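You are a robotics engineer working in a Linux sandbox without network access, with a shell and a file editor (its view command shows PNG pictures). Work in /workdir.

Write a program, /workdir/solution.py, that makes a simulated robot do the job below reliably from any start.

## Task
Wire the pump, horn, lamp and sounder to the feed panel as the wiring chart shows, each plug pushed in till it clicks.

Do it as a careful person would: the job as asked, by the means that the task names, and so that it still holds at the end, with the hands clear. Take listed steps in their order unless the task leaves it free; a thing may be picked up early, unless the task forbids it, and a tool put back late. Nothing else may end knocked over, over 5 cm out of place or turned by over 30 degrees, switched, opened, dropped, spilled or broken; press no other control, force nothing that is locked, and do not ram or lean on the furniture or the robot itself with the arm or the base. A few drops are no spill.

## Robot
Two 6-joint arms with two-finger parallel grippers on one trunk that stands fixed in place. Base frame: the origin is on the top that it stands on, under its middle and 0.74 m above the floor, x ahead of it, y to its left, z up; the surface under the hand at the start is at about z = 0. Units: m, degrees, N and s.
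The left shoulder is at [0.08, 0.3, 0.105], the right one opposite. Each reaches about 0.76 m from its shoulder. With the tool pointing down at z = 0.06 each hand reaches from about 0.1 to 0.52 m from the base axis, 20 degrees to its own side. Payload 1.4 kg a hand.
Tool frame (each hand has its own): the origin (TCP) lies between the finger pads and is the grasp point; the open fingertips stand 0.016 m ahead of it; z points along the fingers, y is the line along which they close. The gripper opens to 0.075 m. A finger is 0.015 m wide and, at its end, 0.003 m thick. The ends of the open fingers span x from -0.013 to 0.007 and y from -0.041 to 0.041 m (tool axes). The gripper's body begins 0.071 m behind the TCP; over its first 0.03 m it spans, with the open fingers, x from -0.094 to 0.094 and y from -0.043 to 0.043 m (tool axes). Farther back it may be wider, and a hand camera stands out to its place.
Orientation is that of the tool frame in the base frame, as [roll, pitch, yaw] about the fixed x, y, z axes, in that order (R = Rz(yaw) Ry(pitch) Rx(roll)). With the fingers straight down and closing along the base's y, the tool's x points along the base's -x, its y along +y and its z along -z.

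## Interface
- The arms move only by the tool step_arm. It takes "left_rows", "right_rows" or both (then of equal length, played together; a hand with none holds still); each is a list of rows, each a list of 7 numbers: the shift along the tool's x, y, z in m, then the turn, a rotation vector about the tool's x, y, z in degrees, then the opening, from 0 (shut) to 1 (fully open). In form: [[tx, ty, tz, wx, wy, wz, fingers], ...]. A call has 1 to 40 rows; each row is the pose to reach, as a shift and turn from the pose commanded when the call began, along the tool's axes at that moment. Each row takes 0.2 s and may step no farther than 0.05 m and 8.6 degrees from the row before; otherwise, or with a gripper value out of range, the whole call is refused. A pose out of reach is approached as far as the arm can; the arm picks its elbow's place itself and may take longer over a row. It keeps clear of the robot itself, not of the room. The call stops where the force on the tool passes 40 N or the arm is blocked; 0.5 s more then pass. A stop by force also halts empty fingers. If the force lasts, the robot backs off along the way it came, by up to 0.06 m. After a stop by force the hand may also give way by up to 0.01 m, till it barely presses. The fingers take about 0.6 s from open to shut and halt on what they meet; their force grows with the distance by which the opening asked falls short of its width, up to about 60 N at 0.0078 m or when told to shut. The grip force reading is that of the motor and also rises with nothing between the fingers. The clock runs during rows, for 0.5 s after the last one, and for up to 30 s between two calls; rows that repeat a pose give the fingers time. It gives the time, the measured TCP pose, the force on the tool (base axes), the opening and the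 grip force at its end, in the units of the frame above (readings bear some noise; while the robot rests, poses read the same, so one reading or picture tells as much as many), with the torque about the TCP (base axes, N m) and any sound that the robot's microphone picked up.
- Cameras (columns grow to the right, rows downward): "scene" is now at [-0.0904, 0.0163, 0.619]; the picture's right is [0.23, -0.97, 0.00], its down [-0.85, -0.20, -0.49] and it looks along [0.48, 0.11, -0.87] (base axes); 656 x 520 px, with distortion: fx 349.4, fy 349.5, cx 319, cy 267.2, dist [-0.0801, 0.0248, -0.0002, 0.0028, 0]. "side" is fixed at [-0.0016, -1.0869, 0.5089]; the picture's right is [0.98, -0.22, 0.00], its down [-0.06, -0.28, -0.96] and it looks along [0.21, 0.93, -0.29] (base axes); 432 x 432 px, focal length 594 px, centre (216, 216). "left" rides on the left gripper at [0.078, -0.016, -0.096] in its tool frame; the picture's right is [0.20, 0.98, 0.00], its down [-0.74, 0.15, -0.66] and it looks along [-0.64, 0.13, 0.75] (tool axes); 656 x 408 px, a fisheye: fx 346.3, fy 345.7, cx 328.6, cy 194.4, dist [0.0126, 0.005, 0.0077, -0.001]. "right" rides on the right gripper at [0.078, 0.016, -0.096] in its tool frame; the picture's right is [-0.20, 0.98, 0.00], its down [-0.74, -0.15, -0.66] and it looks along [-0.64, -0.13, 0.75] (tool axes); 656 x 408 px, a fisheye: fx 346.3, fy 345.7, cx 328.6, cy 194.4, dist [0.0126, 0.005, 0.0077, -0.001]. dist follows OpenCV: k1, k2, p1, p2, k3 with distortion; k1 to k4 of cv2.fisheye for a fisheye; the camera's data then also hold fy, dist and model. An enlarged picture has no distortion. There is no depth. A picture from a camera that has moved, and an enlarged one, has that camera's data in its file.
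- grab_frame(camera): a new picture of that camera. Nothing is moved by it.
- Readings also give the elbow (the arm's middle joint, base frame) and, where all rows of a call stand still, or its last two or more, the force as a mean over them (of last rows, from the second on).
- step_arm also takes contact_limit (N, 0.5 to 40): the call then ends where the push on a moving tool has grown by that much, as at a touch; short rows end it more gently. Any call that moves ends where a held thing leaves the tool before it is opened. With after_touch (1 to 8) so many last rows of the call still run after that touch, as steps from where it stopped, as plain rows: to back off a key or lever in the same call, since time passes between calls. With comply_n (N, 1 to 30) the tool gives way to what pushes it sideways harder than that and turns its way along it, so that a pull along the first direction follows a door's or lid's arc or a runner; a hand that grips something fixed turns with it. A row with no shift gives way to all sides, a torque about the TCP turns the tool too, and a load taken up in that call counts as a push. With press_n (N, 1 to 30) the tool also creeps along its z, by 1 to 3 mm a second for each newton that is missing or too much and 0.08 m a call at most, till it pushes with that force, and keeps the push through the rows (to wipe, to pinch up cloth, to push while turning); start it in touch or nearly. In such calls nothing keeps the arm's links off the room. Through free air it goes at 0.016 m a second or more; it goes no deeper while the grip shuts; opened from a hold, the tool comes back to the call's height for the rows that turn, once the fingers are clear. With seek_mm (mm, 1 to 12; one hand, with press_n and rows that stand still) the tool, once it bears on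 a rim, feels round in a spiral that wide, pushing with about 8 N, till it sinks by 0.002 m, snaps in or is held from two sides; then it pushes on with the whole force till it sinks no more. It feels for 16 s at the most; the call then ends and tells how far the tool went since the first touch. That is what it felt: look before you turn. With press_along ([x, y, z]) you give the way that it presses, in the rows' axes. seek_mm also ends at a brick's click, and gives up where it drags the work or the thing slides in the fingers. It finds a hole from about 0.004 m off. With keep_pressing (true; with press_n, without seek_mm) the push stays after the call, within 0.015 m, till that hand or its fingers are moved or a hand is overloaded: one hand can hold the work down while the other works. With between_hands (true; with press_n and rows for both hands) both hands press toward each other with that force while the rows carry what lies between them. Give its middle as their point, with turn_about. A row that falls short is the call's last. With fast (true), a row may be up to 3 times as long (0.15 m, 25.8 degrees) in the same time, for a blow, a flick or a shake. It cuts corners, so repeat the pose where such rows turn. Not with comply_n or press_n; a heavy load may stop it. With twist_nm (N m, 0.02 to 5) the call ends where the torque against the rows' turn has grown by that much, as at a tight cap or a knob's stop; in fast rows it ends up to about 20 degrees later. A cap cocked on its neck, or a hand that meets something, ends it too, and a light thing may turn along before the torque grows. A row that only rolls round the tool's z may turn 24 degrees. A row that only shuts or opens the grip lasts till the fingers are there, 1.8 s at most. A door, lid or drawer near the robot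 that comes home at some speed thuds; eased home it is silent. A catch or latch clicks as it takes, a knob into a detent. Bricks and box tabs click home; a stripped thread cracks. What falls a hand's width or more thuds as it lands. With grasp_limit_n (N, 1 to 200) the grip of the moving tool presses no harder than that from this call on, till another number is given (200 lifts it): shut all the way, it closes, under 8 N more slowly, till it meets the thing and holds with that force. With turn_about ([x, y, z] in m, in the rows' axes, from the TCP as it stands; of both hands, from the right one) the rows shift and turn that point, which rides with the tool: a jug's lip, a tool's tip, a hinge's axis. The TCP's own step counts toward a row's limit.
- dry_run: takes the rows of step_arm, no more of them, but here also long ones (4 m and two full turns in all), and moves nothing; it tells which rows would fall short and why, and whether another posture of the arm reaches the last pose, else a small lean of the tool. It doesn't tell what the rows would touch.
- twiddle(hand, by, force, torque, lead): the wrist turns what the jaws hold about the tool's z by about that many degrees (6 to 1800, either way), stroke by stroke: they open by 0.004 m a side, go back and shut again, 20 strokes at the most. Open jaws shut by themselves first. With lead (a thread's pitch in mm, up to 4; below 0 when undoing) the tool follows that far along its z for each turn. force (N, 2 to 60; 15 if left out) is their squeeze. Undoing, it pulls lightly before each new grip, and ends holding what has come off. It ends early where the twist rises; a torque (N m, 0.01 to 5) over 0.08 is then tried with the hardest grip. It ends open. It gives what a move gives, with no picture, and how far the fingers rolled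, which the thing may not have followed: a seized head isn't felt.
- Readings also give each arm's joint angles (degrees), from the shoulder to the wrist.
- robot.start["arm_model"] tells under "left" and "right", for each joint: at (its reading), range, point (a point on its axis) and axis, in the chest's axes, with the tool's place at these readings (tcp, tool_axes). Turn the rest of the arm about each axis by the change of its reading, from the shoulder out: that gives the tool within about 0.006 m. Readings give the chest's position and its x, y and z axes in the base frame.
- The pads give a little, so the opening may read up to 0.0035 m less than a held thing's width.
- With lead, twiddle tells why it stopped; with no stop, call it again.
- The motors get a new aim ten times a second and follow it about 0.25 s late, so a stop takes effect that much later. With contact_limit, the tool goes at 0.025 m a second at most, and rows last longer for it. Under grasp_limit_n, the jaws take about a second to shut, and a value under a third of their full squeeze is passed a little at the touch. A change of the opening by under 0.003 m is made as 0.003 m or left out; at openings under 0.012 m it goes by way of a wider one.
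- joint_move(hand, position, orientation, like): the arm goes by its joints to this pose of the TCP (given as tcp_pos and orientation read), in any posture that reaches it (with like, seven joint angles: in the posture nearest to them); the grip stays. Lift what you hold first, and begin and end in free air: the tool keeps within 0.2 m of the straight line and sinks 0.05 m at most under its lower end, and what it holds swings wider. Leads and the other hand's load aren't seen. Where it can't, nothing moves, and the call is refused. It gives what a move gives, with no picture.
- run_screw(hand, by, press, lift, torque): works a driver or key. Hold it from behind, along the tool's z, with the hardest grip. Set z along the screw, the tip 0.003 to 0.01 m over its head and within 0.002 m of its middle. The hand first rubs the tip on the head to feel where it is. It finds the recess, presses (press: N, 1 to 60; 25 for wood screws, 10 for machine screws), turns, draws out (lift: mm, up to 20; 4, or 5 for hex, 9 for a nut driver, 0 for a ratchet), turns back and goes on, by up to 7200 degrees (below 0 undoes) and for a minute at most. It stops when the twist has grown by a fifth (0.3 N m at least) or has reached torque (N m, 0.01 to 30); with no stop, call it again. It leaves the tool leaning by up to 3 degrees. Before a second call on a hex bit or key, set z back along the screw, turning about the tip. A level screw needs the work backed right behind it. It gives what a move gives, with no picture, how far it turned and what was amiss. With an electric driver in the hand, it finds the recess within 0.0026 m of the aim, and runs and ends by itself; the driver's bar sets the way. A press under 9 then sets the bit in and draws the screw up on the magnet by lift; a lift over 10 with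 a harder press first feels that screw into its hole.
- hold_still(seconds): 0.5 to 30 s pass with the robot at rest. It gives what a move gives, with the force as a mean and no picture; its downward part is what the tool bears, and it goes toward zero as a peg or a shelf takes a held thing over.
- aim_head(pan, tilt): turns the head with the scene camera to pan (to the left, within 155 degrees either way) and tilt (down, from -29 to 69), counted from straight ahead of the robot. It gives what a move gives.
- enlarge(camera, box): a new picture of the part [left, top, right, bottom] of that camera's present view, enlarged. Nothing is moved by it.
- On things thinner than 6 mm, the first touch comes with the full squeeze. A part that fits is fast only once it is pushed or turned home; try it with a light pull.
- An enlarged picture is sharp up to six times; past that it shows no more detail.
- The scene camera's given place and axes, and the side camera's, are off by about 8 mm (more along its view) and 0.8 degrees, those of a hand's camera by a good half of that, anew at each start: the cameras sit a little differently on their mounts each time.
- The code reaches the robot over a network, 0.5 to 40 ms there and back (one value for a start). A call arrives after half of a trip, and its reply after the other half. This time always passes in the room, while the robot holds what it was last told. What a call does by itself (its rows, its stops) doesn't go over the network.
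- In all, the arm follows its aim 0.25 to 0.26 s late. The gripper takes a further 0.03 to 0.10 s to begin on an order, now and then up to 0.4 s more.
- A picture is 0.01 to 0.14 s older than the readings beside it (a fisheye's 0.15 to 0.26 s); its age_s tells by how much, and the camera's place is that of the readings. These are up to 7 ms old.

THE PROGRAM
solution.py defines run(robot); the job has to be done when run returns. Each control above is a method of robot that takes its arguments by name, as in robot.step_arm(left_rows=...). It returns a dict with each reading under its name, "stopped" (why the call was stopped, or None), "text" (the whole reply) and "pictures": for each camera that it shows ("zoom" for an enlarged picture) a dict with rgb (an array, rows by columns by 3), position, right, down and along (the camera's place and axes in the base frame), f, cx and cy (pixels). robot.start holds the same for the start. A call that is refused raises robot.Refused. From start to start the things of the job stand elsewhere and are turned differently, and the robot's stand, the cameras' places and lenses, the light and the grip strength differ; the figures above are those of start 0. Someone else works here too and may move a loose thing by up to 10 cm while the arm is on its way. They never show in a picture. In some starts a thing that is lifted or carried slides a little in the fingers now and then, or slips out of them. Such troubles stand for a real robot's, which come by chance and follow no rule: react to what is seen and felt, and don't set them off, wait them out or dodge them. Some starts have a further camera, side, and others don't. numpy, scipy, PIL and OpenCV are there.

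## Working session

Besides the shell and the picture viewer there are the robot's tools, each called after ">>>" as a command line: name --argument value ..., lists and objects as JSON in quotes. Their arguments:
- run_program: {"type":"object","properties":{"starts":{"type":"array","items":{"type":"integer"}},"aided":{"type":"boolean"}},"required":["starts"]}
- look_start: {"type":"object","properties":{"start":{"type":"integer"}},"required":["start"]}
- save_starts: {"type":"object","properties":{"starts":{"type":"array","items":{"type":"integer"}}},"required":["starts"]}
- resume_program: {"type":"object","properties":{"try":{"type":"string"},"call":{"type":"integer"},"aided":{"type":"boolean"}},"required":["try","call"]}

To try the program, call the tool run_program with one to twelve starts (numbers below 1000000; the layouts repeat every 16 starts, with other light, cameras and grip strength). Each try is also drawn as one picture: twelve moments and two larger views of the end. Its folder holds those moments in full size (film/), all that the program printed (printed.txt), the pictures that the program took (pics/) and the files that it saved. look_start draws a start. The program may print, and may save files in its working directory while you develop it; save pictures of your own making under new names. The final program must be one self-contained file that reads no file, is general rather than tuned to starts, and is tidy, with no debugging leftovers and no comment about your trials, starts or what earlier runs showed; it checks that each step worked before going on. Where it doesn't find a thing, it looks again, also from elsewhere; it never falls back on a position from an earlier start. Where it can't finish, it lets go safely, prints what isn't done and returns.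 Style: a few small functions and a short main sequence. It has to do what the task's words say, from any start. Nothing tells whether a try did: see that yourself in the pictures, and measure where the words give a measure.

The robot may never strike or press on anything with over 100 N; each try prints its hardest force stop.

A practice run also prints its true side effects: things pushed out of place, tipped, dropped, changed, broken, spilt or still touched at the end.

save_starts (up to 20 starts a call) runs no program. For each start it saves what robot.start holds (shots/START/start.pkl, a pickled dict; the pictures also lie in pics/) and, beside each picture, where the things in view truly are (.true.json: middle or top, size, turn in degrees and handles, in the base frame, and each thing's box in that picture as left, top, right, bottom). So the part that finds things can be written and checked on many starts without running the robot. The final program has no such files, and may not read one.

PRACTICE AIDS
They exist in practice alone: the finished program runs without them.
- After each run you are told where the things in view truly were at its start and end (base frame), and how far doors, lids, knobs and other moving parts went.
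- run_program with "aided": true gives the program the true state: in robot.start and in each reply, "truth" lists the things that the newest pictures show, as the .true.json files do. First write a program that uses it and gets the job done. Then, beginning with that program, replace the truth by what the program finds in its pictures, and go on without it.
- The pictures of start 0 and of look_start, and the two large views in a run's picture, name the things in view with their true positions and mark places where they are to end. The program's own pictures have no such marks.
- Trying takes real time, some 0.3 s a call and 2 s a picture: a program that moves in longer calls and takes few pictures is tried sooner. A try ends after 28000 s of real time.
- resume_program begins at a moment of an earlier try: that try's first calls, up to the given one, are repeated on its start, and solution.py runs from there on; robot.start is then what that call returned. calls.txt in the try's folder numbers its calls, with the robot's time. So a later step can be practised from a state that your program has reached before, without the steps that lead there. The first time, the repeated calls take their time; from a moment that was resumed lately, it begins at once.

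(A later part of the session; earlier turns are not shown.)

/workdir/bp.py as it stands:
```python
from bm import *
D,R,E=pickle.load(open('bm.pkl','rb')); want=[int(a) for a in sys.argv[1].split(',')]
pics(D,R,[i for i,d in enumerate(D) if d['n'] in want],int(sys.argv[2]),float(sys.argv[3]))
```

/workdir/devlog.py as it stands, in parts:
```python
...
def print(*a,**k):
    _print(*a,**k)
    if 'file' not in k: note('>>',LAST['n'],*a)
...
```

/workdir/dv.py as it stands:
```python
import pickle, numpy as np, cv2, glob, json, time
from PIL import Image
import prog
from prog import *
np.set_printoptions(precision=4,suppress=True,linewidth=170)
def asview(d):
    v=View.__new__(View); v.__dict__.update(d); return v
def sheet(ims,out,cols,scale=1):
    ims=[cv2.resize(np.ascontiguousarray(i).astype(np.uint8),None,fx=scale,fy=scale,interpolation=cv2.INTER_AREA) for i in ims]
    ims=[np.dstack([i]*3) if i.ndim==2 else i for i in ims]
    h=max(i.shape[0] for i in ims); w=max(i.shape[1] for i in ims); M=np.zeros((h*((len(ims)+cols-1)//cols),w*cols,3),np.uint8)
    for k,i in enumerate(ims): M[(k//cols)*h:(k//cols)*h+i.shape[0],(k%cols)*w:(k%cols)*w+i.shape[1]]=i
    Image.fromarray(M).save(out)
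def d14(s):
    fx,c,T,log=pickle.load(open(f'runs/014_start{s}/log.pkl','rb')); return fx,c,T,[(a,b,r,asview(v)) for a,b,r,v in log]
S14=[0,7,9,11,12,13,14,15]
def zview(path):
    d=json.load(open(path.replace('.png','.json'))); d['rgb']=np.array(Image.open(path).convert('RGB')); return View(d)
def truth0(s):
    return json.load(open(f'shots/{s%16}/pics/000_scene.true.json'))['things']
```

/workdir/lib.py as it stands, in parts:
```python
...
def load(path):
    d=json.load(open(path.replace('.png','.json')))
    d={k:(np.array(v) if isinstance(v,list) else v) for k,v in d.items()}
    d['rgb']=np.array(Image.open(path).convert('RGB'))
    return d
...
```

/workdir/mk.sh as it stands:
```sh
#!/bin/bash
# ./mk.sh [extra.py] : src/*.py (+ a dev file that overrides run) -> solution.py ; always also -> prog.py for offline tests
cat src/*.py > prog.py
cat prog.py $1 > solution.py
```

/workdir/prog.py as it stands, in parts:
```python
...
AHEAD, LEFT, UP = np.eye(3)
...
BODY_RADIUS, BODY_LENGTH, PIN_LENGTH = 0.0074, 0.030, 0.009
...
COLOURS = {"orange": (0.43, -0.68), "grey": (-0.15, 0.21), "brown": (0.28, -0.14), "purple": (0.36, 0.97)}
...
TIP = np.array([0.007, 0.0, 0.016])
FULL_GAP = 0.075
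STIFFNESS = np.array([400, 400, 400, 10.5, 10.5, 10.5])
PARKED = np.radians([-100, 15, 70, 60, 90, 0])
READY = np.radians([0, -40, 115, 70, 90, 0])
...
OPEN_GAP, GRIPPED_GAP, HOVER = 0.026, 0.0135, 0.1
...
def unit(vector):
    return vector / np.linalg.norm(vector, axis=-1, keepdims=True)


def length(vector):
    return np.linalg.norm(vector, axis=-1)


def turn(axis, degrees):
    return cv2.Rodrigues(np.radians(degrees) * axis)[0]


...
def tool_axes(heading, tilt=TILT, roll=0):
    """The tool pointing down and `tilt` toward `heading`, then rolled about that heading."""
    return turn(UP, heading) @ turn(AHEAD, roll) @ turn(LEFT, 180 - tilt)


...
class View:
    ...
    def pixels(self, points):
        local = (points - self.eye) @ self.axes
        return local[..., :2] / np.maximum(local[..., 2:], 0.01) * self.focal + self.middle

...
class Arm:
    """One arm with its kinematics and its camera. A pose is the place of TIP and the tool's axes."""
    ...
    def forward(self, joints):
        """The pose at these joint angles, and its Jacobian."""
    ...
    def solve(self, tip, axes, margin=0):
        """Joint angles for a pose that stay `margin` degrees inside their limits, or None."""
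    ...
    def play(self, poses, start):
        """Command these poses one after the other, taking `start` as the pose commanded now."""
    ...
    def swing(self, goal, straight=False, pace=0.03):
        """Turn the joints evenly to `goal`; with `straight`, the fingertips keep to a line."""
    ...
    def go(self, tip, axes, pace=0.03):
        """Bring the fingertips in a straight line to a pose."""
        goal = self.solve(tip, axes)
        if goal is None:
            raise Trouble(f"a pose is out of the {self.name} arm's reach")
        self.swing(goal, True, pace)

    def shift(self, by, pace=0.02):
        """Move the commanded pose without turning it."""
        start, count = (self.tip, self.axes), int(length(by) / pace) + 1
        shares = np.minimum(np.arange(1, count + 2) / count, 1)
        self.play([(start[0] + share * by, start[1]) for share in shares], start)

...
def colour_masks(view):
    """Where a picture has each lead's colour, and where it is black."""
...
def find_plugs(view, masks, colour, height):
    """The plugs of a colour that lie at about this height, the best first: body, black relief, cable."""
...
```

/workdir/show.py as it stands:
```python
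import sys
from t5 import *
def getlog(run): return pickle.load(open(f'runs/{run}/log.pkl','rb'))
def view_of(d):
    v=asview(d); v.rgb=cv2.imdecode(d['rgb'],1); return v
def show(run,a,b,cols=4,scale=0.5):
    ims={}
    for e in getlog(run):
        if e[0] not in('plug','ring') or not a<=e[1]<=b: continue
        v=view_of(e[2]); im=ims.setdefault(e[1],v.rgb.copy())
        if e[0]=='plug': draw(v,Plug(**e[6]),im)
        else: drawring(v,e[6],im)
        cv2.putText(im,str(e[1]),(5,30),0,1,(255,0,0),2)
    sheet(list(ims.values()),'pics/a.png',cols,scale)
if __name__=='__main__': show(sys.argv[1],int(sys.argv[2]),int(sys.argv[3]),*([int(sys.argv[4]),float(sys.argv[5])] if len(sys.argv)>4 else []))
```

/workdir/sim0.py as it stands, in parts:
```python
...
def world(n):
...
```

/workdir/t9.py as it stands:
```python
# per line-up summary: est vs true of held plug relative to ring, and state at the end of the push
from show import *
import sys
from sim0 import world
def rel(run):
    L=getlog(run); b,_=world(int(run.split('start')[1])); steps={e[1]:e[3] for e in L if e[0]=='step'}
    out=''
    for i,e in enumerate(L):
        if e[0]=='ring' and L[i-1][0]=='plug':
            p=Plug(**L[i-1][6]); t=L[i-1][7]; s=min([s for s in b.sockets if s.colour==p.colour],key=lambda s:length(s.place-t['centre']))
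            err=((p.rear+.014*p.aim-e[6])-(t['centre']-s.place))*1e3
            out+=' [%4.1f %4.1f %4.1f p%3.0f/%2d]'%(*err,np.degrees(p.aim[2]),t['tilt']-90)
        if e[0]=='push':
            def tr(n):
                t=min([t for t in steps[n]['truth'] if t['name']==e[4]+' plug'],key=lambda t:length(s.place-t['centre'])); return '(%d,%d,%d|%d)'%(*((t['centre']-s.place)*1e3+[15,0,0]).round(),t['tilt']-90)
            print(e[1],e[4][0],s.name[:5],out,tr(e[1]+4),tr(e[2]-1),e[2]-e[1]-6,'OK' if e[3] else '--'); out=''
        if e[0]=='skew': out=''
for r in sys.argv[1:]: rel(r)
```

```bash
cd /workdir && cat > x1.py <<'E'

OUT=open('dev.txt','w')
def note(*a): print(*a,file=OUT,flush=True)
np.set_printoptions(precision=1,suppress=True,linewidth=200)
def run(robot):
    st=robot.start; st.setdefault('arm_model',None)
    import pickle; S0=pickle.load(open('/workdir/shots/15/start.pkl','rb')) if False else None
    if st['arm_model'] is None or 'left' not in st.get('pictures',{}):
        st['pictures']={'left':robot.grab_frame(camera='left')['pictures']['left']}
    note(list(st.keys()))
    arm=Arm(robot,'left'); arm.opening=0; S=np.array([0.36,-0.054,0.035])
    def tr():
        t=min([t for t in arm.reading['truth'] if t['name']=='brown plug'],key=lambda t:length(S-t['centre'])); return (np.array(t['centre'])-S),t['tilt']-90
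    def lean(aim,line,axes,F):
        straight=arm.solve(line+((arm.tip-line)@AHEAD+0.0007*np.sign(F))*AHEAD,axes)
        l=straight+arm.forward(straight)[2][:3].T@(F*AHEAD)/STIFFNESS
        arm.play([arm.forward((aim+l)/2)]+[arm.forward(l)]*2,arm.forward(aim)); return l
    def relax(aim): arm.play([arm.forward(aim+s*(arm.joints-aim)) for s in np.linspace(0,1,8)],arm.forward(aim))
    A0=arm.axes
    for yaw,pitch in VAR:
        arm.shift(-0.012*AHEAD); A=turn(UP,yaw)@turn(LEFT,-pitch)@A0
        arm.go(arm.tip,A,0.01); arm.go(arm.tip,A,0.01)
        for x in (-0.020,-0.017,-0.014,-0.012,-0.010):
            e,t=tr(); want=np.array([x,-0.025*np.radians(yaw),-0.025*np.radians(t)]); arm.shift((want-e)*(1,.7,.7))
        line,axes,aim=arm.tip,arm.axes,arm.joints; arm.heard=''; s=''; blocked=False
        for F in np.arange(2,27,2):
            try: aim=lean(aim,line,axes,F)
            except Trouble: s+=' blocked'; blocked=True; break
            e,t=tr(); s+=' %d:%d,%d,%d|%d'%(F,*(e*1e3).round(),t)
            if 'snap' in arm.heard: s+=' SNAP'; break
        note(yaw,pitch,Rotation.from_matrix(arm.axes@A0.T).as_rotvec(degrees=True),s,arm.reading['left_contact_force'])
        if not blocked: relax(aim)
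        if 'snap' in arm.heard:
            line,axes,aim=arm.tip,arm.axes,arm.joints
            for F in np.arange(-2,-25,-2):
                aim=lean(aim,line,axes,F)
                if 'pop' in arm.heard: break
            note('  pop at',F); relax(aim)
VAR=[(0,0),(3,0),(-3,0),(0,3),(0,-3),(6,0),(-6,0),(0,6)]
E
./mk.sh x1.py
```

```text
(no output)
```

>>> resume_program --try "017_start15" --call 391 --aided true

```text
start 15: the program ran to its end; ended at 780 s after 171 calls; force stops 5, the hardest at 40 N; side effects: brown lead b is still touched; picture: runs/018_start15/film.png
truly, at the start (base frame, m): orange lead middle [0.27, 0.074, 0.003]; orange plug middle [0.281, 0.319, 0.008], turned -2.0 degrees; orange plug middle [0.261, -0.17, 0.008], turned 178.0 degrees; grey lead middle [0.132, 0.011, 0.003]; grey plug middle [0.14, 0.256, 0.008], turned -2.0 degrees; grey plug middle [0.125, -0.233, 0.008], turned 178.0 degrees; brown lead middle [0.299, -0.146, 0.003]; brown plug middle [0.342, 0.095, 0.008], turned -10.0 degrees; brown plug middle [0.256, -0.387, 0.008], turned 170.0 degrees; purple lead middle [0.226, 0.026, 0.003]; purple plug middle [0.232, 0.271, 0.008], turned -1.0 degrees; purple plug middle [0.22, -0.218, 0.008], turned 178.0 degrees; yellow fuse middle [0.36, -0.465, 0.022], turned -90.0 degrees; red fuse middle [0.36, -0.505, 0.022], turned -90.0 degrees; blue fuse middle [0.36, -0.545, 0.022], turned -90.0 degrees; fuse rack middle [0.36, -0.545, 0.011], turned 0.0 degrees
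truly, at the end (base frame, m): orange lead middle [0.19, 0.015, 0.005]; orange plug middle [0.278, 0.182, 0.007], turned 103.0 degrees; orange plug middle [0.266, -0.2, 0.007], turned 27.0 degrees; grey lead middle [0.132, 0.011, 0.003]; grey plug middle [0.14, 0.256, 0.008], turned -2.0 degrees; grey plug middle [0.125, -0.233, 0.008], turned 178.0 degrees; brown lead middle [0.237, 0.124, 0.016]; brown plug middle [0.359, 0.28, 0.034], turned 98.0 degrees; brown plug middle [0.307, -0.036, 0.019], turned 104.0 degrees; purple lead middle [0.206, 0.032, 0.003]; purple plug middle [0.233, 0.271, 0.008], turned -1.0 degrees; purple plug middle [0.221, -0.21, 0.008], turned -19.0 degrees; wiring chart middle [0.589, -0.03, 0.133], turned -90.0 degrees; white rocker switch middle [0.19, -0.615, 0.017], turned -98.0 degrees; blue rocker switch middle [0.19, -0.557, 0.017], turned -94.0 degrees; green rocker switch middle [0.268, -0.615, 0.017], turned -86.0 degrees
```

```bash
cd /workdir && d=$(ls -d runs/* | tail -1); echo $d; tail -n +2 $d/dev.txt
```

```text
runs/018_start15
0 0 [ 0.3 -0.3  1. ]  2:-9,-1,2|-2 4:-9,0,0|-2 6:-7,0,0|-2 8:-6,0,0|-2 10:-5,0,0|-2 12:-5,0,0|-2 14:-4,0,0|-2 16:-4,0,0|-2 18:-4,0,0|-2 20:-4,0,0|-2 22:-4,0,0|-2 blocked [-6.8, 1.1, -1.3]
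3 0 [2.8 0.5 2.4]  2:-9,-1,1|-3 4:-8,-1,0|-3 6:-7,-1,0|-3 8:-6,-1,0|-3 10:-5,-1,0|-3 12:-5,-1,0|-3 14:-5,-1,0|-3 16:-5,-1,0|-3 18:-5,-1,0|-3 20:-5,-1,0|-3 22:-5,-1,0|-3 24:-5,0,0|-3 blocked [-6.2, -0.3, -0.4]
-3 0 [ 1.5 -0.  -2.6]  2:-9,2,0|-3 4:-8,2,0|-3 6:-7,2,0|-3 8:-6,2,0|-3 10:-6,2,0|-3 12:-6,2,0|-3 14:-5,2,0|-3 16:-5,2,0|-3 18:-5,2,0|-4 20:-5,2,0|-4 22:-5,2,0|-3 24:-5,2,0|-3 blocked [-6.7, -1.6, 0.2]
0 3 [ 2.2 -4.3  1.3]  2:-9,0,-1|0 4:-8,0,-1|0 6:-7,0,-1|0 8:-6,0,-1|0 10:-5,0,-1|0 12:-4,0,-1|0 14:-2,0,-1|0 SNAP [-22.8, 9.9, -1.6]
  pop at -12
0 -3 [0.6 1.9 0.9]  2:-9,0,1|-5 4:-9,0,1|-5 6:-7,0,1|-5 8:-7,0,1|-5 10:-6,0,1|-5 12:-5,0,1|-5 14:-5,0,1|-5 16:-5,0,1|-5 18:-5,0,1|-5 20:-6,0,1|-5 22:-6,0,1|-5 blocked [-5.9, -0.1, -0.2]
6 0 [ 3.3 -0.1  5.6]  2:-9,-3,0|-3 4:-9,-3,0|-3 6:-7,-3,0|-3 8:-6,-2,0|-3 10:-6,-2,0|-3 12:-6,-2,0|-3 14:-5,-2,0|-3 16:-5,-2,0|-3 18:-5,-2,0|-3 20:-5,-2,0|-3 22:-5,-2,0|-3 blocked [-7.0, 0.1, -1.4]
-6 0 [ 0.8  0.2 -5.8]  2:-8,2,2|-4 4:-8,3,1|-4 6:-7,3,1|-4 8:-7,3,1|-4 10:-7,3,1|-4 12:-6,3,1|-4 14:-6,3,1|-4 16:-6,3,1|-4 18:-6,3,1|-4 20:-6,3,1|-4 22:-6,3,1|-4 24:-6,3,1|-4 blocked [-7.7, -0.3, -1.1]
0 6 [ 1.2 -7.9  1.7]  2:-9,0,-2|3 4:-8,0,-2|3 6:-7,0,-2|3 8:-6,0,-2|3 10:-5,0,-2|3 12:-5,0,-2|3 14:0,0,-2|3 SNAP [-16.2, 4.4, -0.9]
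  pop at -14
```

```bash
cd /workdir
python - <<'E'
s=open('/workdir/x1.py').read()
a=s.index("        for F in np.arange(2,27,2):"); b=s.index("        note(yaw,pitch,Rot")
s=s[:a]+'''        arm_pt=np.array([0.031,0,0.005])
        for k in range(28):
            F=min(3+3*k,16); amp=0 if k<6 else min(2+(k-6)*0.35,7); R=turn(turn(AHEAD,60*k)@UP,amp)
            try: aim=lean(aim,line+arm_pt-R@arm_pt,R@axes,F)
            except Trouble: s+=' blocked'; blocked=True; break
            e,t=tr()
            if k>4: s+=' %d,%d,%d|%d'%(*(e*1e3).round(),t)
            if 'snap' in arm.heard: s+=' SNAP %d'%k; break
'''+s[b:]
s=s.replace("VAR=[(0,0),(3,0),(-3,0),(0,3),(0,-3),(6,0),(-6,0),(0,6)]","VAR=[(0,0),(0,-3),(5,3),(-6,3),(0,10),(4,-1)]")
open('/workdir/x1.py','w').write(s)
E
./mk.sh x1.py
```

```text
(no output)
```

>>> resume_program --try "017_start15" --call 391 --aided true

```text
start 15: the program ran to its end; ended at 806 s after 185 calls; force stops 1, the hardest at 40 N; side effects: brown lead b is still touched; picture: runs/019_start15/film.png
truly, at the start (base frame, m): orange lead middle [0.27, 0.074, 0.003]; orange plug middle [0.281, 0.319, 0.008], turned -2.0 degrees; orange plug middle [0.261, -0.17, 0.008], turned 178.0 degrees; grey lead middle [0.132, 0.011, 0.003]; grey plug middle [0.14, 0.256, 0.008], turned -2.0 degrees; grey plug middle [0.125, -0.233, 0.008], turned 178.0 degrees; brown lead middle [0.299, -0.146, 0.003]; brown plug middle [0.342, 0.095, 0.008], turned -10.0 degrees; brown plug middle [0.256, -0.387, 0.008], turned 170.0 degrees; purple lead middle [0.226, 0.026, 0.003]; purple plug middle [0.232, 0.271, 0.008], turned -1.0 degrees; purple plug middle [0.22, -0.218, 0.008], turned 178.0 degrees; yellow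 fuse middle [0.36, -0.465, 0.022], turned -90.0 degrees; red fuse middle [0.36, -0.505, 0.022], turned -90.0 degrees; blue fuse middle [0.36, -0.545, 0.022], turned -90.0 degrees; fuse rack middle [0.36, -0.545, 0.011], turned 0.0 degrees
truly, at the end (base frame, m): orange lead middle [0.187, 0.011, 0.005]; orange plug middle [0.276, 0.186, 0.007], turned 106.0 degrees; orange plug middle [0.265, -0.202, 0.007], turned 34.0 degrees; grey lead middle [0.132, 0.011, 0.003]; grey plug middle [0.14, 0.256, 0.008], turned -2.0 degrees; grey plug middle [0.125, -0.233, 0.008], turned 178.0 degrees; brown lead middle [0.239, 0.122, 0.016]; brown plug middle [0.359, 0.28, 0.034], turned 101.0 degrees; brown plug middle [0.314, -0.038, 0.022], turned 104.0 degrees; purple lead middle [0.202, 0.032, 0.003]; purple plug middle [0.233, 0.271, 0.008], turned -1.0 degrees; purple plug middle [0.221, -0.208, 0.008], turned -169.0 degrees; wiring chart middle [0.589, -0.03, 0.133], turned -90.0 degrees; white rocker switch middle [0.19, -0.615, 0.017], turned -98.0 degrees; blue rocker switch middle [0.19, -0.557, 0.017], turned -94.0 degrees; green rocker switch middle [0.268, -0.615, 0.017], turned -86.0 degrees
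```

```bash
cd /workdir && d=$(ls -d runs/* | tail -1); echo $d; tail -n +2 $d/dev.txt
```

```text
runs/019_start15
0 0 [ 0.6 -5.9  3.2]  -4,0,0|-2 -4,0,0|-2 -3,0,-1|0 -2,1,-1|1 -4,1,0|-1 -6,1,1|-5 -7,0,2|-6 -5,-1,0|-2 -1,0,-2|3 SNAP 13 [-15.7, -5.9, 5.3]
  pop at -12
0 -3 [ 0.8 -6.8 -0.5]  -6,0,1|-5 -6,0,1|-5 -5,0,0|-3 -4,1,0|-2 -6,1,1|-4 -8,1,2|-8 -8,0,3|-8 -6,-1,1|-5 -3,0,-1|0 -2,1,-1|0 -7,2,1|-5 -10,1,3|-10 -9,0,4|-10 -6,-2,1|-4 -2,-1,-2|2 -1,1,-2|3 SNAP 20 [-26.0, -6.6, 3.6]
  pop at -12
5 3 [ 0.7 -6.5  3.5]  -4,-2,-2|2 -4,-2,-2|2 -4,-2,-2|4 -4,-1,-3|4 -1,0,-2|3 SNAP 9 [-26.2, 10.9, -0.4]
  pop at -12
-6 3 [-0.3 -3.6 -8.5]  -5,3,-1|1 -5,3,-1|1 -5,3,-2|3 -5,3,-2|3 -5,4,-2|1 -5,3,-1|-1 -5,2,0|-2 -4,2,-1|1 -4,2,-3|5 -3,3,-3|6 -3,3,-2|2 blocked [-1.3, -5.1, 4.9]
0 10 [ 1.9 -6.4  2.8]  -6,1,-4|8 -6,0,-4|8 -6,0,-5|10 -5,1,-5|11 -5,2,-4|8 -5,2,-3|5 -4,0,-3|4 -4,0,-4|8 -4,0,-5|12 -4,1,-6|13 -4,2,-4|9 -4,2,-2|4 -1,0,-2|3 SNAP 17 [-25.5, 14.3, -4.6]
  pop at -14
4 -1 [ 0.6 -6.4  3.2]  -5,-1,0|-2 -5,-1,0|-2 -3,-1,-1|0 -3,-1,-1|1 -4,0,0|-1 -6,0,1|-5 -7,-1,1|-6 -6,-2,0|-2 -5,-2,-2|2 -1,0,-2|3 SNAP 14 [-16.8, -4.8, 5.3]
  pop at -12
```

```bash
cd /workdir && cat > tr.py <<'E'
from show import *
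import sys
L=getlog(sys.argv[1]); a,b=int(sys.argv[2]),int(sys.argv[3])
for e in L:
    if e[0]=='step' and a<=e[1]<=b:
        r=e[3]; n='left' if 'left_rows' in e[2] else 'right'; A=Rotation.from_euler('xyz',r[n+'_orientation'],degrees=True).as_matrix(); tip=r[n+'_tcp_pos']+A@TIP
        row=e[2][n+'_rows']
        print(e[1],n[0],len(row),(tip*1e3).round(0),'tilt %.0f'%np.degrees(np.arccos(-A[2,2])),np.array(r[n+'_joint angles']).round(0)[[0,1,3,4,5,6]],'F',np.round(r[n+'_contact_force']),'gap %.1f'%(r[n+'_finger_gap']*1e3))
E
python tr.py 017_start3 86 90; python tr.py 017_start15 1652 1661; python tr.py 017_start15 1358 1365;  python tr.py 017_start15 1503 1504; grep -A5 "^DO 1350" runs/017_start15/dev.txt | cut -c1-120; python -c "
from sim0 import *
b,arms=world(0); print(np.degrees(arms[0].limits).round())"
cat > sb.py <<'E'
from show import *
import sys
ims=[]
for e in getlog(sys.argv[1]):
    if e[0]=='bench' and e[1] in [int(a) for a in sys.argv[2].split(',')]:
        for d in e[2][:int(sys.argv[3])]:
            v=view_of(d); im=v.rgb.copy(); M=colour_masks(v)
            for c in COLOURS:
                for p in find_plugs(v,M,c,BODY_RADIUS):
                    a,b=v.pixels(np.array([p.rear,p.point])).astype(int); cv2.line(im,tuple(a),tuple(b),(0,255,0) if p.score>.55 else (255,0,0),1); cv2.putText(im,'%s%.2f'%(c[0],p.score),tuple(b+5),0,.5,(0,0,255),1)
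            ims.append(im)
sheet(ims,'pics/a.png',int(sys.argv[4]) if len(sys.argv)>4 else 2,float(sys.argv[5]) if len(sys.argv)>5 else 1)
E
python sb.py 017_start15 978 6 3 0.9
```

```text
86 l 2 [322. 282.   2.] tilt 44 [  5. -27. 159.   5.  90.  -5.] F [-5.  3. 12.] gap 12.6
87 l 1 [322. 283.   2.] tilt 44 [  4. -27. 159.   5.  90.  -5.] F [-8.  1. 10.] gap 25.5
88 l 1 [322. 283.   2.] tilt 44 [  4. -27. 159.   5.  90.  -5.] F [-8.  1.  8.] gap 25.5
89 l 7 [289. 286.  69.] tilt 44 [  4. -44. 149.  31.  90.  -5.] F [ 1. -1. -4.] gap 25.6
90 l 13 [287. 287.  68.] tilt 44 [  4. -44. 149.  31.  90.  -5.] F [ 1. -1. -4.] gap 25.6
1653 r 6 [ 286. -219.   28.] tilt 53 [ 36. -43. 163.  13. 117.  23.] F [3. 1. 0.] gap 12.6
1654 r 4 [ 282. -222.   16.] tilt 52 [ 36. -42. 164.  12. 117.  23.] F [-1. -1.  4.] gap 12.6
1655 r 3 [ 281. -222.    0.] tilt 52 [ 36. -39. 167.   6. 117.  23.] F [2. 1. 3.] gap 12.6
1656 r 2 [ 283. -222.   -1.] tilt 52 [ 36. -38. 168.   5. 118.  23.] F [-1.  1.  3.] gap 12.6
1657 r 2 [ 282. -221.   -3.] tilt 52 [ 36. -38. 168.   4. 118.  23.] F [ 1. -1.  6.] gap 12.6
1658 r 2 [ 282. -221.   -5.] tilt 52 [ 36. -38. 168.   4. 117.  23.] F [ 0. -1. 17.] gap 12.6
1659 r 2 [ 282. -218.   -7.] tilt 51 [ 36. -37. 168.   3. 116.  22.] F [-4. -4. 30.] gap 12.6
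1660 r 2 [ 280. -217.  -10.] tilt 51 [ 36. -36. 169.   2. 116.  22.] F [-3. -7. 38.] gap 12.6
1661 r 2 [ 282. -213.   -5.] tilt 52 [ 36. -38. 169.   2. 115.  21.] F [-1. -4. 29.] gap 12.6
1358 l 2 [ 122. -230.   53.] tilt 41 [77. 35. 79. 29. 72. -3.] F [-1.  6. -0.] gap 25.6
1360 l 3 [ 122. -230.   53.] tilt 41 [77. 35. 79. 29. 72. -3.] F [-1.  6. -0.] gap 25.6
1361 l 3 [ 122. -230.   53.] tilt 41 [77. 35. 79. 29. 72. -3.] F [-2.  6. -0.] gap 25.6
1362 l 3 [ 122. -230.   53.] tilt 41 [77. 35. 79. 29. 72. -3.] F [-1.  6.  1.] gap 25.6
1363 l 2 [ 122. -230.   53.] tilt 41 [77. 35. 79. 29. 72. -3.] F [-1.  4.  1.] gap 25.6
1364 l 2 [ 122. -231.   52.] tilt 42 [77. 35. 79. 28. 72. -3.] F [ 0. -1.  3.] gap 25.6
1503 r 29 [ 241. -303.  189.] tilt 36 [ -1. -40. 116.  69.  90.  -1.] F [ 1. -1.  3.] gap 25.6
1504 r 21 [ 178. -236.  142.] tilt 40 [ 28. -60. 132.  67.  88.  -6.] F [ 0. -1.  3.] gap 25.6
DO 1350 move_plug grey left (0.004, 0, 40, -12) [ 133.  -231.2    7.4] -90 -> [ 269.6 -257.6    7.4] -50 1s
  fit 1353 grey 0.86 moved [-0.6 10.1  4.3] hd -91.9 pitch 5.3 | est-true [-10.9 -21.9  15.5] -92 0
  fit 1355 grey 0.87 moved [-1.1  1.4 -1.9] hd -92.0 pitch 6.1 | est-true [-12.  -20.5  13.8] -92 0
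  fit 1359 grey 0.88 moved [-0.   0.5  0.1] hd -91.9 pitch 6.0 | est-true [-12. -20.  14.] -92 0
  fit 1365 grey 0.89 moved [0.4 1.8 0.3] hd -92.0 pitch 5.5 | est-true [-11.7 -18.3  14.2] -92 0
>> 1365 Starting afresh: the fingers did not get round the grey plug.
[[-148.  -88.    2.  -88.    2. -118.]
 [ 173.  118.  175.   88.  178.  118.]]
```

View /workdir/pics/a.png

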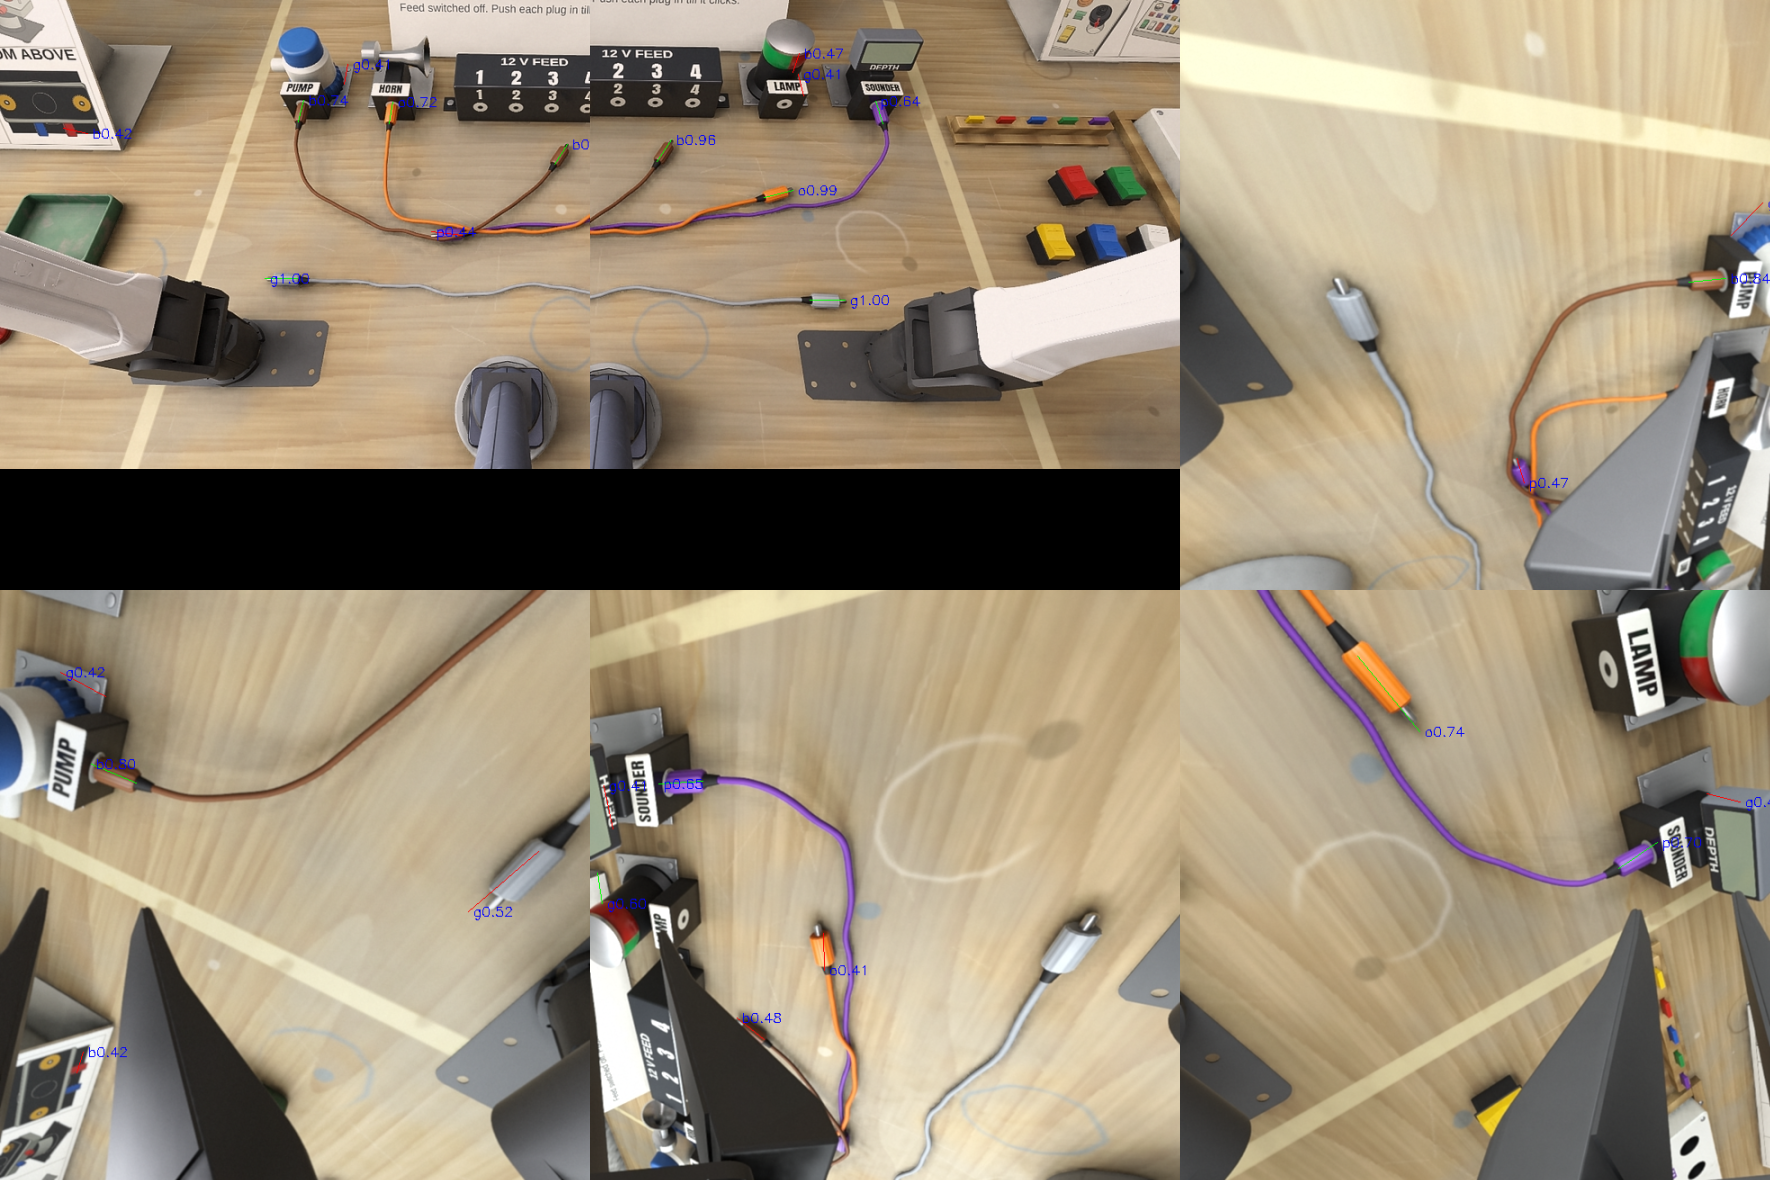

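```bash
cd /workdir && cat > x2.py <<'E'

OUT=open('dev.txt','w')
def note(*a): print(*a,file=OUT,flush=True)
import time
def dry(arm,poses):
    start=(arm.tip,arm.axes); tcp=start[0]-start[1]@TIP
    rows=[[*((tip-axes@TIP-tcp)@start[1]),*Rotation.from_matrix(start[1].T@axes).as_rotvec(degrees=True),OPEN_GAP/FULL_GAP] for tip,axes,*_ in poses]
    return arm.robot.dry_run(**{arm.name+'_rows':np.array(rows).tolist()})
def run(robot):
    L,R=Arm(robot,'left'),Arm(robot,'right')
    for a in (L,R): a.shift(0.01*UP-0.04*AHEAD); a.swing(READY); a.swing(PARKED)
    def path(a): return [a.forward(PARKED+s*(READY-PARKED)) for s in np.linspace(0,1,6)[1:]]
    for a,ps in ((L,[(np.array([.322,.283,.02]),tool_axes(0,44)),(np.array([.27,.286,.11]),tool_axes(0,44))]),(L,[(np.array([.122,-.2,.1]),tool_axes(-90,40,-12)),(np.array([.122,-.25,.015]),tool_axes(-90,40,-12))]),(R,[(np.array([.12,-.14,.1]),tool_axes(84,20))]),(R,[(np.array([.3,-.14,.1]),tool_axes(0,20))])):
        t=time.time(); r=dry(a,path(a)+ps); note({k:v for k,v in r.items() if k!='pictures'},'%.1fs'%(time.time()-t))
E
./mk.sh x2.py
```

```text
(no output)
```

>>> run_program --starts '[15]'

```text
start 15: the program ran to its end; ended at 23 s after 10 calls; force stops 0; side effects: none; picture: runs/020_start15/film.png
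truly, at the start (base frame, m): orange lead middle [0.27, 0.074, 0.003]; orange plug middle [0.281, 0.319, 0.008], turned -2.0 degrees; orange plug middle [0.261, -0.17, 0.008], turned 178.0 degrees; grey lead middle [0.132, 0.011, 0.003]; grey plug middle [0.14, 0.256, 0.008], turned -2.0 degrees; grey plug middle [0.125, -0.233, 0.008], turned 178.0 degrees; brown lead middle [0.299, -0.146, 0.003]; brown plug middle [0.342, 0.095, 0.008], turned -10.0 degrees; brown plug middle [0.256, -0.387, 0.008], turned 170.0 degrees; purple lead middle [0.226, 0.026, 0.003]; purple plug middle [0.232, 0.271, 0.008], turned -1.0 degrees; purple plug middle [0.22, -0.218, 0.008], turned 178.0 degrees; yellow fuse middle [0.36, -0.465, 0.022], turned -90.0 degrees; red fuse middle [0.36, -0.505, 0.022], turned -90.0 degrees; blue fuse middle [0.36, -0.545, 0.022], turned -90.0 degrees; fuse rack middle [0.36, -0.545, 0.011], turned 0.0 degrees
truly, at the end (base frame, m): orange lead middle [0.27, 0.074, 0.003]; orange plug middle [0.281, 0.319, 0.008], turned -2.0 degrees; orange plug middle [0.261, -0.17, 0.008], turned 178.0 degrees; grey lead middle [0.132, 0.011, 0.003]; grey plug middle [0.14, 0.256, 0.008], turned -2.0 degrees; grey plug middle [0.125, -0.233, 0.008], turned 178.0 degrees; brown lead middle [0.299, -0.146, 0.003]; brown plug middle [0.342, 0.095, 0.008], turned -10.0 degrees; brown plug middle [0.256, -0.387, 0.008], turned 170.0 degrees; purple lead middle [0.226, 0.026, 0.003]; purple plug middle [0.232, 0.271, 0.008], turned -1.0 degrees; purple plug middle [0.22, -0.218, 0.008], turned 178.0 degrees; deck wash pump middle [0.122, 0.73, 0.065], turned -90.0 degrees; new red valve middle [0.075, 0.56, 0.013], turned -90.0 degrees; white rocker switch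 middle [0.19, -0.615, 0.017], turned -98.0 degrees; green scrap tray middle [0.195, 0.54, 0.013], turned -90.0 degrees
```

```bash
cd /workdir && d=$(ls -d runs/* | tail -1); echo $d; cut -c1-700 $d/dev.txt
```

```text
runs/020_start15
{'stopped': None, 'text': 'every row is in reach', 'every row is in reach': ''} 0.9s
{'stopped': None, 'text': 'left hand would fall short: row 6, 7 (row 6: joint 4 at its end (1 is at the shoulder); short by 0.45 m and 236.0 degrees; no clear posture reaches the last pose from here)', 'left hand would fall short': 'row 6, 7 (row 6: joint 4 at its end (1 is at the shoulder); short by 0.45 m and 236.0 degrees; no clear posture reaches the last pose from here)'} 0.6s
{'stopped': None, 'text': 'right hand would fall short: row 6 (row 6: joint 4 at its end (1 is at the shoulder); short by 0.178 m and 225.0 degrees; another posture of the arm reaches the last pose)', 'right hand would fall short': 'row 6 (row 6: joint 4 at its end (1 is at the shoulder); short by 0.178 m and 225.0 degrees; another posture of the arm reaches the last pose)'} 0.4s
{'stopped': None, 'text': 'every row is in reach', 'every row is in reach': ''} 0.2s
```

```bash
cd /workdir && sed -n 88,91p runs/017_start3/calls.txt | cut -c1-400; python - <<'E'
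from show import *
L=getlog('017_start3')
for e in L:
    if e[0]=='step' and e[1] in (89,90): print([k for k in e[3] if not k.startswith(('left_','right_'))], np.round(e[2]['left_rows'][0],3),np.round(e[2]['left_rows'][-1],3),e[3]['time_s'],e[3]['left_elbow'])
L=getlog('017_start15')
for e in L:
    if e[0]=='step' and e[1] in (1358,1504): print([k for k in e[3] if not k.startswith(('left_','right_'))])
E
```

```text
88 153.7 s step_arm
89 155.3 s step_arm
90 156.0 s step_arm
['stopped', 'time_s', 'left hand out of reach, approached as far as the arm can', "left joints allow a turn about the tool's z of", 'chest position', 'chest axes', 'head pan, tilt', 'stops so far', 'truth'] [-0.005  0.    -0.017  0.     0.     0.     0.347] [-0.03   0.003 -0.104  0.     0.     0.     0.347] 155.3 [-0.1051, 0.313, 0.2931]
['stopped', 'time_s', 'left hand out of reach, approached as far as the arm can', "left joints allow a turn about the tool's z of", 'chest position', 'chest axes', 'head pan, tilt', 'stops so far', 'truth'] [-0.004  0.001 -0.011 -0.226  0.037 -0.671  0.347] [-0.047  0.014 -0.122 -2.514  9.315 -8.29   0.347] 156.0 [-0.1051, 0.313, 0.2931]
['stopped', 'time_s', 'left hand out of reach, approached as far as the arm can', "left joints allow a turn about the tool's z of", 'chest position', 'chest axes', 'head pan, tilt', 'stops so far', 'truth']
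['stopped', 'time_s', 'right hand out of reach, approached as far as the arm can', "right joints allow a turn about the tool's z of", 'chest position', 'chest axes', 'head pan, tilt', 'stops so far', 'truth']
```

```bash
cd /workdir && python - <<'E'
from show import *
for run in ('017_start3','017_start15'):
  for e in getlog(run):
    if e[0]=='step':
        for k,v in e[3].items():
            if 'out of reach' in k or ('allow' in k and e[1]==89): print(run[-3:],e[1],v[:200])
E
```

```text
rt3 89 row 5 (row 5: the arm would meet the robot's body; short by 0.015 m and 0.0 degrees)
rt3 89 [0.0, -140.0]
rt3 90 row 1 (row 1: the arm would meet the robot's body; short by 0.011 m and 1.0 degrees)
t15 89 [150.0, -90.0]
t15 1356 row 1 (row 1: the arm would meet the robot's body; short by 0.012 m and 0.0 degrees)
t15 1357 row 1 (row 1: the arm would meet the robot's body; short by 0.02 m and 0.0 degrees)
t15 1358 row 1 (row 1: the arm would meet the robot's body; short by 0.018 m and 0.0 degrees)
t15 1360 row 1 (row 1: the arm would meet the robot's body; short by 0.016 m and 0.0 degrees)
t15 1361 row 1 (row 1: the arm would meet the robot's body; short by 0.014 m and 0.0 degrees)
t15 1362 row 1 (row 1: the arm would meet the robot's body; short by 0.013 m and 0.0 degrees)
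t15 1504 row 9 (row 9: the arm would meet the robot's body; short by 0.006 m and 3.0 degrees)
t15 1516 row 1 (row 1: the arm would meet the robot's body; short by 0.012 m and 0.0 degrees)
t15 1517 row 1 (row 1: the arm would meet the robot's body; short by 0.019 m and 0.0 degrees)
t15 1518 row 1 (row 1: the arm would meet the robot's body; short by 0.02 m and 0.0 degrees)
t15 1520 row 1 (row 1: the arm would meet the robot's body; short by 0.017 m and 0.0 degrees)
t15 1521 row 1 (row 1: the arm would meet the robot's body; short by 0.014 m and 0.0 degrees)
t15 1522 row 1 (row 1: the arm would meet the robot's body; short by 0.014 m and 0.0 degrees)
t15 1524 row 1 (row 1: the arm would meet the robot's body; short by 0.003 m and 0.0 degrees)
```

```bash
cd /workdir && cat > x3.py <<'E'

OUT=open('dev.txt','w')
def note(*a): print(*a,file=OUT,flush=True)
def dry(arm,poses):
    start=(arm.tip,arm.axes); tcp=start[0]-start[1]@TIP
    rows=[[*((tip-axes@TIP-tcp)@start[1]),*Rotation.from_matrix(start[1].T@axes).as_rotvec(degrees=True),OPEN_GAP/FULL_GAP] for tip,axes,*_ in poses]
    return arm.robot.dry_run(**{arm.name+'_rows':np.array(rows).tolist()})['text']
def run(robot):
    robot.start['pictures']={'left':robot.grab_frame(camera='left')['pictures']['left']}
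    a=Arm(robot,'left'); d=unit(0.6*UP-a.axes[:,2])
    note(dry(a,[(a.tip+s*d,a.axes) for s in np.arange(.02,.12,.01)])); note(dry(a,[(a.tip+.11*d,a.axes)]))
    a.shift(0.05*UP)
    for y in (0.3,0.2,0.4):
      for tilt in (15,25,35,44):
        s=''
        for z in (0.005,0.04,0.08,0.12):
            xs=np.arange(0.34,0.09,-0.01); t=dry(a,[(np.array([x,y,z]),tool_axes(0,tilt)) for x in xs])
            if 'short' in t: k=int(t.split('(row ')[1].split(':')[0]); s+=' z%.2f: x%.2f %s;'%(z,xs[k-1],t.split(': ')[2][:22].replace('the arm would meet the','body'))
            else: s+=' ok;'
        note(y,tilt,s)
E
./mk.sh x3.py
```

```text
(no output)
```

>>> resume_program --try "017_start3" --call 88

```text
start 3: the program ran to its end; ended at 156 s after 52 calls; force stops 0; side effects: none; picture: runs/021_start3/film.png
truly, at the start (base frame, m): orange lead middle [0.29, -0.145, 0.004]; orange plug middle [0.25, 0.089, 0.007], turned 24.0 degrees; orange plug middle [0.261, -0.385, 0.007], turned 168.0 degrees; grey lead middle [0.188, -0.131, 0.003]; grey plug middle [0.219, 0.112, 0.008], turned -7.0 degrees; grey plug middle [0.157, -0.374, 0.008], turned 173.0 degrees; brown lead middle [0.36, 0.059, 0.003]; brown plug middle [0.358, 0.303, 0.008], turned 0.0 degrees; brown plug middle [0.362, -0.186, 0.008], turned -180.0 degrees; purple lead middle [0.244, -0.063, 0.004]; purple plug middle [0.229, 0.182, 0.007], turned 3.0 degrees; purple plug middle [0.264, -0.307, 0.007], turned -176.0 degrees; yellow fuse middle [0.41, -0.465, 0.022], turned -90.0 degrees; red fuse middle [0.41, -0.505, 0.022], turned -90.0 degrees; blue fuse middle [0.41, -0.545, 0.022], turned -90.0 degrees; fuse rack middle [0.41, -0.545, 0.011], turned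 0.0 degrees
truly, at the end (base frame, m): orange lead middle [0.29, -0.146, 0.004]; orange plug middle [0.25, 0.089, 0.007], turned 24.0 degrees; orange plug middle [0.261, -0.385, 0.007], turned 168.0 degrees; grey lead middle [0.188, -0.131, 0.003]; grey plug middle [0.219, 0.112, 0.008], turned -7.0 degrees; grey plug middle [0.157, -0.374, 0.008], turned 173.0 degrees; brown lead middle [0.284, 0.106, 0.004]; brown plug middle [0.335, 0.313, 0.007], turned -53.0 degrees; brown plug middle [0.355, -0.121, 0.007], turned -162.0 degrees; purple lead middle [0.244, -0.063, 0.004]; purple plug middle [0.229, 0.182, 0.007], turned 3.0 degrees; purple plug middle [0.264, -0.307, 0.007], turned -176.0 degrees; green scrap tray middle [0.245, 0.54, 0.013], turned -90.0 degrees; white rocker switch middle [0.24, -0.615, 0.017], turned -98.0 degrees; new red valve middle [0.125, 0.56, 0.013], turned -90.0 degrees; blue rocker switch middle [0.24, -0.557, 0.017], turned -94.0 degrees
```

```bash
cd /workdir && d=$(ls -d runs/* | tail -1); echo $d; cut -c1-300 $d/dev.txt
```

```text
runs/021_start3
left hand would fall short: row 7, 8, 9, 10 (row 7: the arm would meet the robot's body; short by 0.004 m and 0.0 degrees; no clear posture reaches the last pose from here; it does with the tool turned by [-6.0, 12.0, -7.0] degrees about the base axes)
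left hand would fall short: row 1 (row 1: the arm would meet the robot's body; short by 0.033 m and 0.0 degrees; no clear posture reaches the last pose from here; it does with the tool turned by [-6.0, 12.0, -7.0] degrees about the base axes)
0.3 15  z0.01: x0.25 body; z0.04: x0.23 body; z0.08: x0.20 body; z0.12: x0.13 body;
0.3 25  z0.01: x0.26 body; z0.04: x0.26 body; z0.08: x0.23 body; z0.12: x0.15 body;
0.3 35  z0.01: x0.26 body; z0.04: x0.27 body; z0.08: x0.26 body; z0.12: x0.21 body;
0.3 44  z0.01: x0.25 body; z0.04: x0.28 body; z0.08: x0.28 body; z0.12: x0.25 body;
0.2 15  z0.01: x0.11 body; z0.04: x0.10 body; ok; ok;
0.2 25  z0.01: x0.13 body; z0.04: x0.11 body; ok; z0.12: x0.10 joint 4 at its end (1 ;
0.2 35  z0.01: x0.22 body; z0.04: x0.13 body; z0.08: x0.10 joint 4 at its end (1 ; z0.12: x0.12 joint 4 at its end (1 ;
0.2 44  z0.01: x0.24 body; z0.04: x0.14 body; z0.08: x0.12 joint 4 at its end (1 ; z0.12: x0.14 joint 4 at its end (1 ;
0.4 15  z0.01: x0.11 body; z0.04: x0.10 body; ok; ok;
0.4 25  z0.01: x0.12 body; z0.04: x0.12 body; ok; z0.12: x0.10 joint 4 at its end (1 ;
0.4 35  z0.01: x0.24 body; z0.04: x0.13 body; z0.08: x0.10 joint 4 at its end (1 ; z0.12: x0.12 joint 4 at its end (1 ;
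0.4 44  z0.01: x0.25 body; z0.04: x0.13 body; z0.08: x0.12 joint 4 at its end (1 ; z0.12: x0.14 joint 4 at its end (1 ;
```

```bash
cd /workdir
python - <<'E'
s=open('/workdir/x3.py').read()
a=s.index("    a=Arm(robot,'left')")
s=s[:a]+'''    a=Arm(robot,'left'); a.shift(0.05*UP+0.03*AHEAD); a.go(np.array([.3,.1,.1]),tool_axes(0,20))
    for hd,ys in ((-90,(-.38,-.3,-.25,-.2,-.17,-.14,-.1,-.05,0,.05,.1,.15)),(90,(.36,.39,.42,.45)),(-60,(.15,.18,.21,.25)),(20,(.1,.15,.18,.21,.25,.36,.39,.42))):
      for tilt in (15,35):
        s=''
        for y in ys:
            xs=np.arange(0.27,0.02,-0.01); t=dry(a,[(np.array([.3,(y+.1)/2,.1]),tool_axes(hd/2,tilt)),(np.array([.29,y,.03]),tool_axes(hd,tilt))]+[(np.array([x,y,.003]),tool_axes(hd,tilt)) for x in xs])
            if 'short' in t: k=int(t.split('(row ')[1].split(':')[0]); s+=' %.2f:%s%s'%(y,'%.2f'%xs[k-3] if k>2 else 'X','' if 'body' in t else '(%s)'%t.split(': ')[2][:7].replace('joint ','j'))
            else: s+=' %.2f:ok'%y
        note(hd,tilt,s)
    for y,S in ((.33,(0,20,30,40,50,-30,-50)),(.28,(0,-20,-30,-40,-50,30,50))):
      for tilt in (28,35):
        s=''
        for roll in S:
            xs=np.arange(0.31,0.15,-0.005); t=dry(a,[(np.array([.33,y,.06]),tool_axes(0,tilt,-roll))]+[(np.array([x,y,.03]),tool_axes(0,tilt,-roll)) for x in xs])
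            if 'short' in t: k=int(t.split('(row ')[1].split(':')[0]); s+=' %d:%s%s'%(roll,'%.3f'%xs[k-2] if k>1 else 'X','' if 'body' in t else '(%s)'%t.split(': ')[2][:7].replace('joint ','j'))
            else: s+=' %d:ok'%roll
        note(y,tilt,s)
'''
open('/workdir/x3.py','w').write(s)
E
./mk.sh x3.py; python - <<'E'
from dv import *
for t in truth0(0):
    if any(k in t['name'] for k in ('pump','horn','lamp','sounder','feed','chart','sock')): print({k:v for k,v in t.items() if k in('name','centre','size','top')})
E
```

```text
(no output)
```

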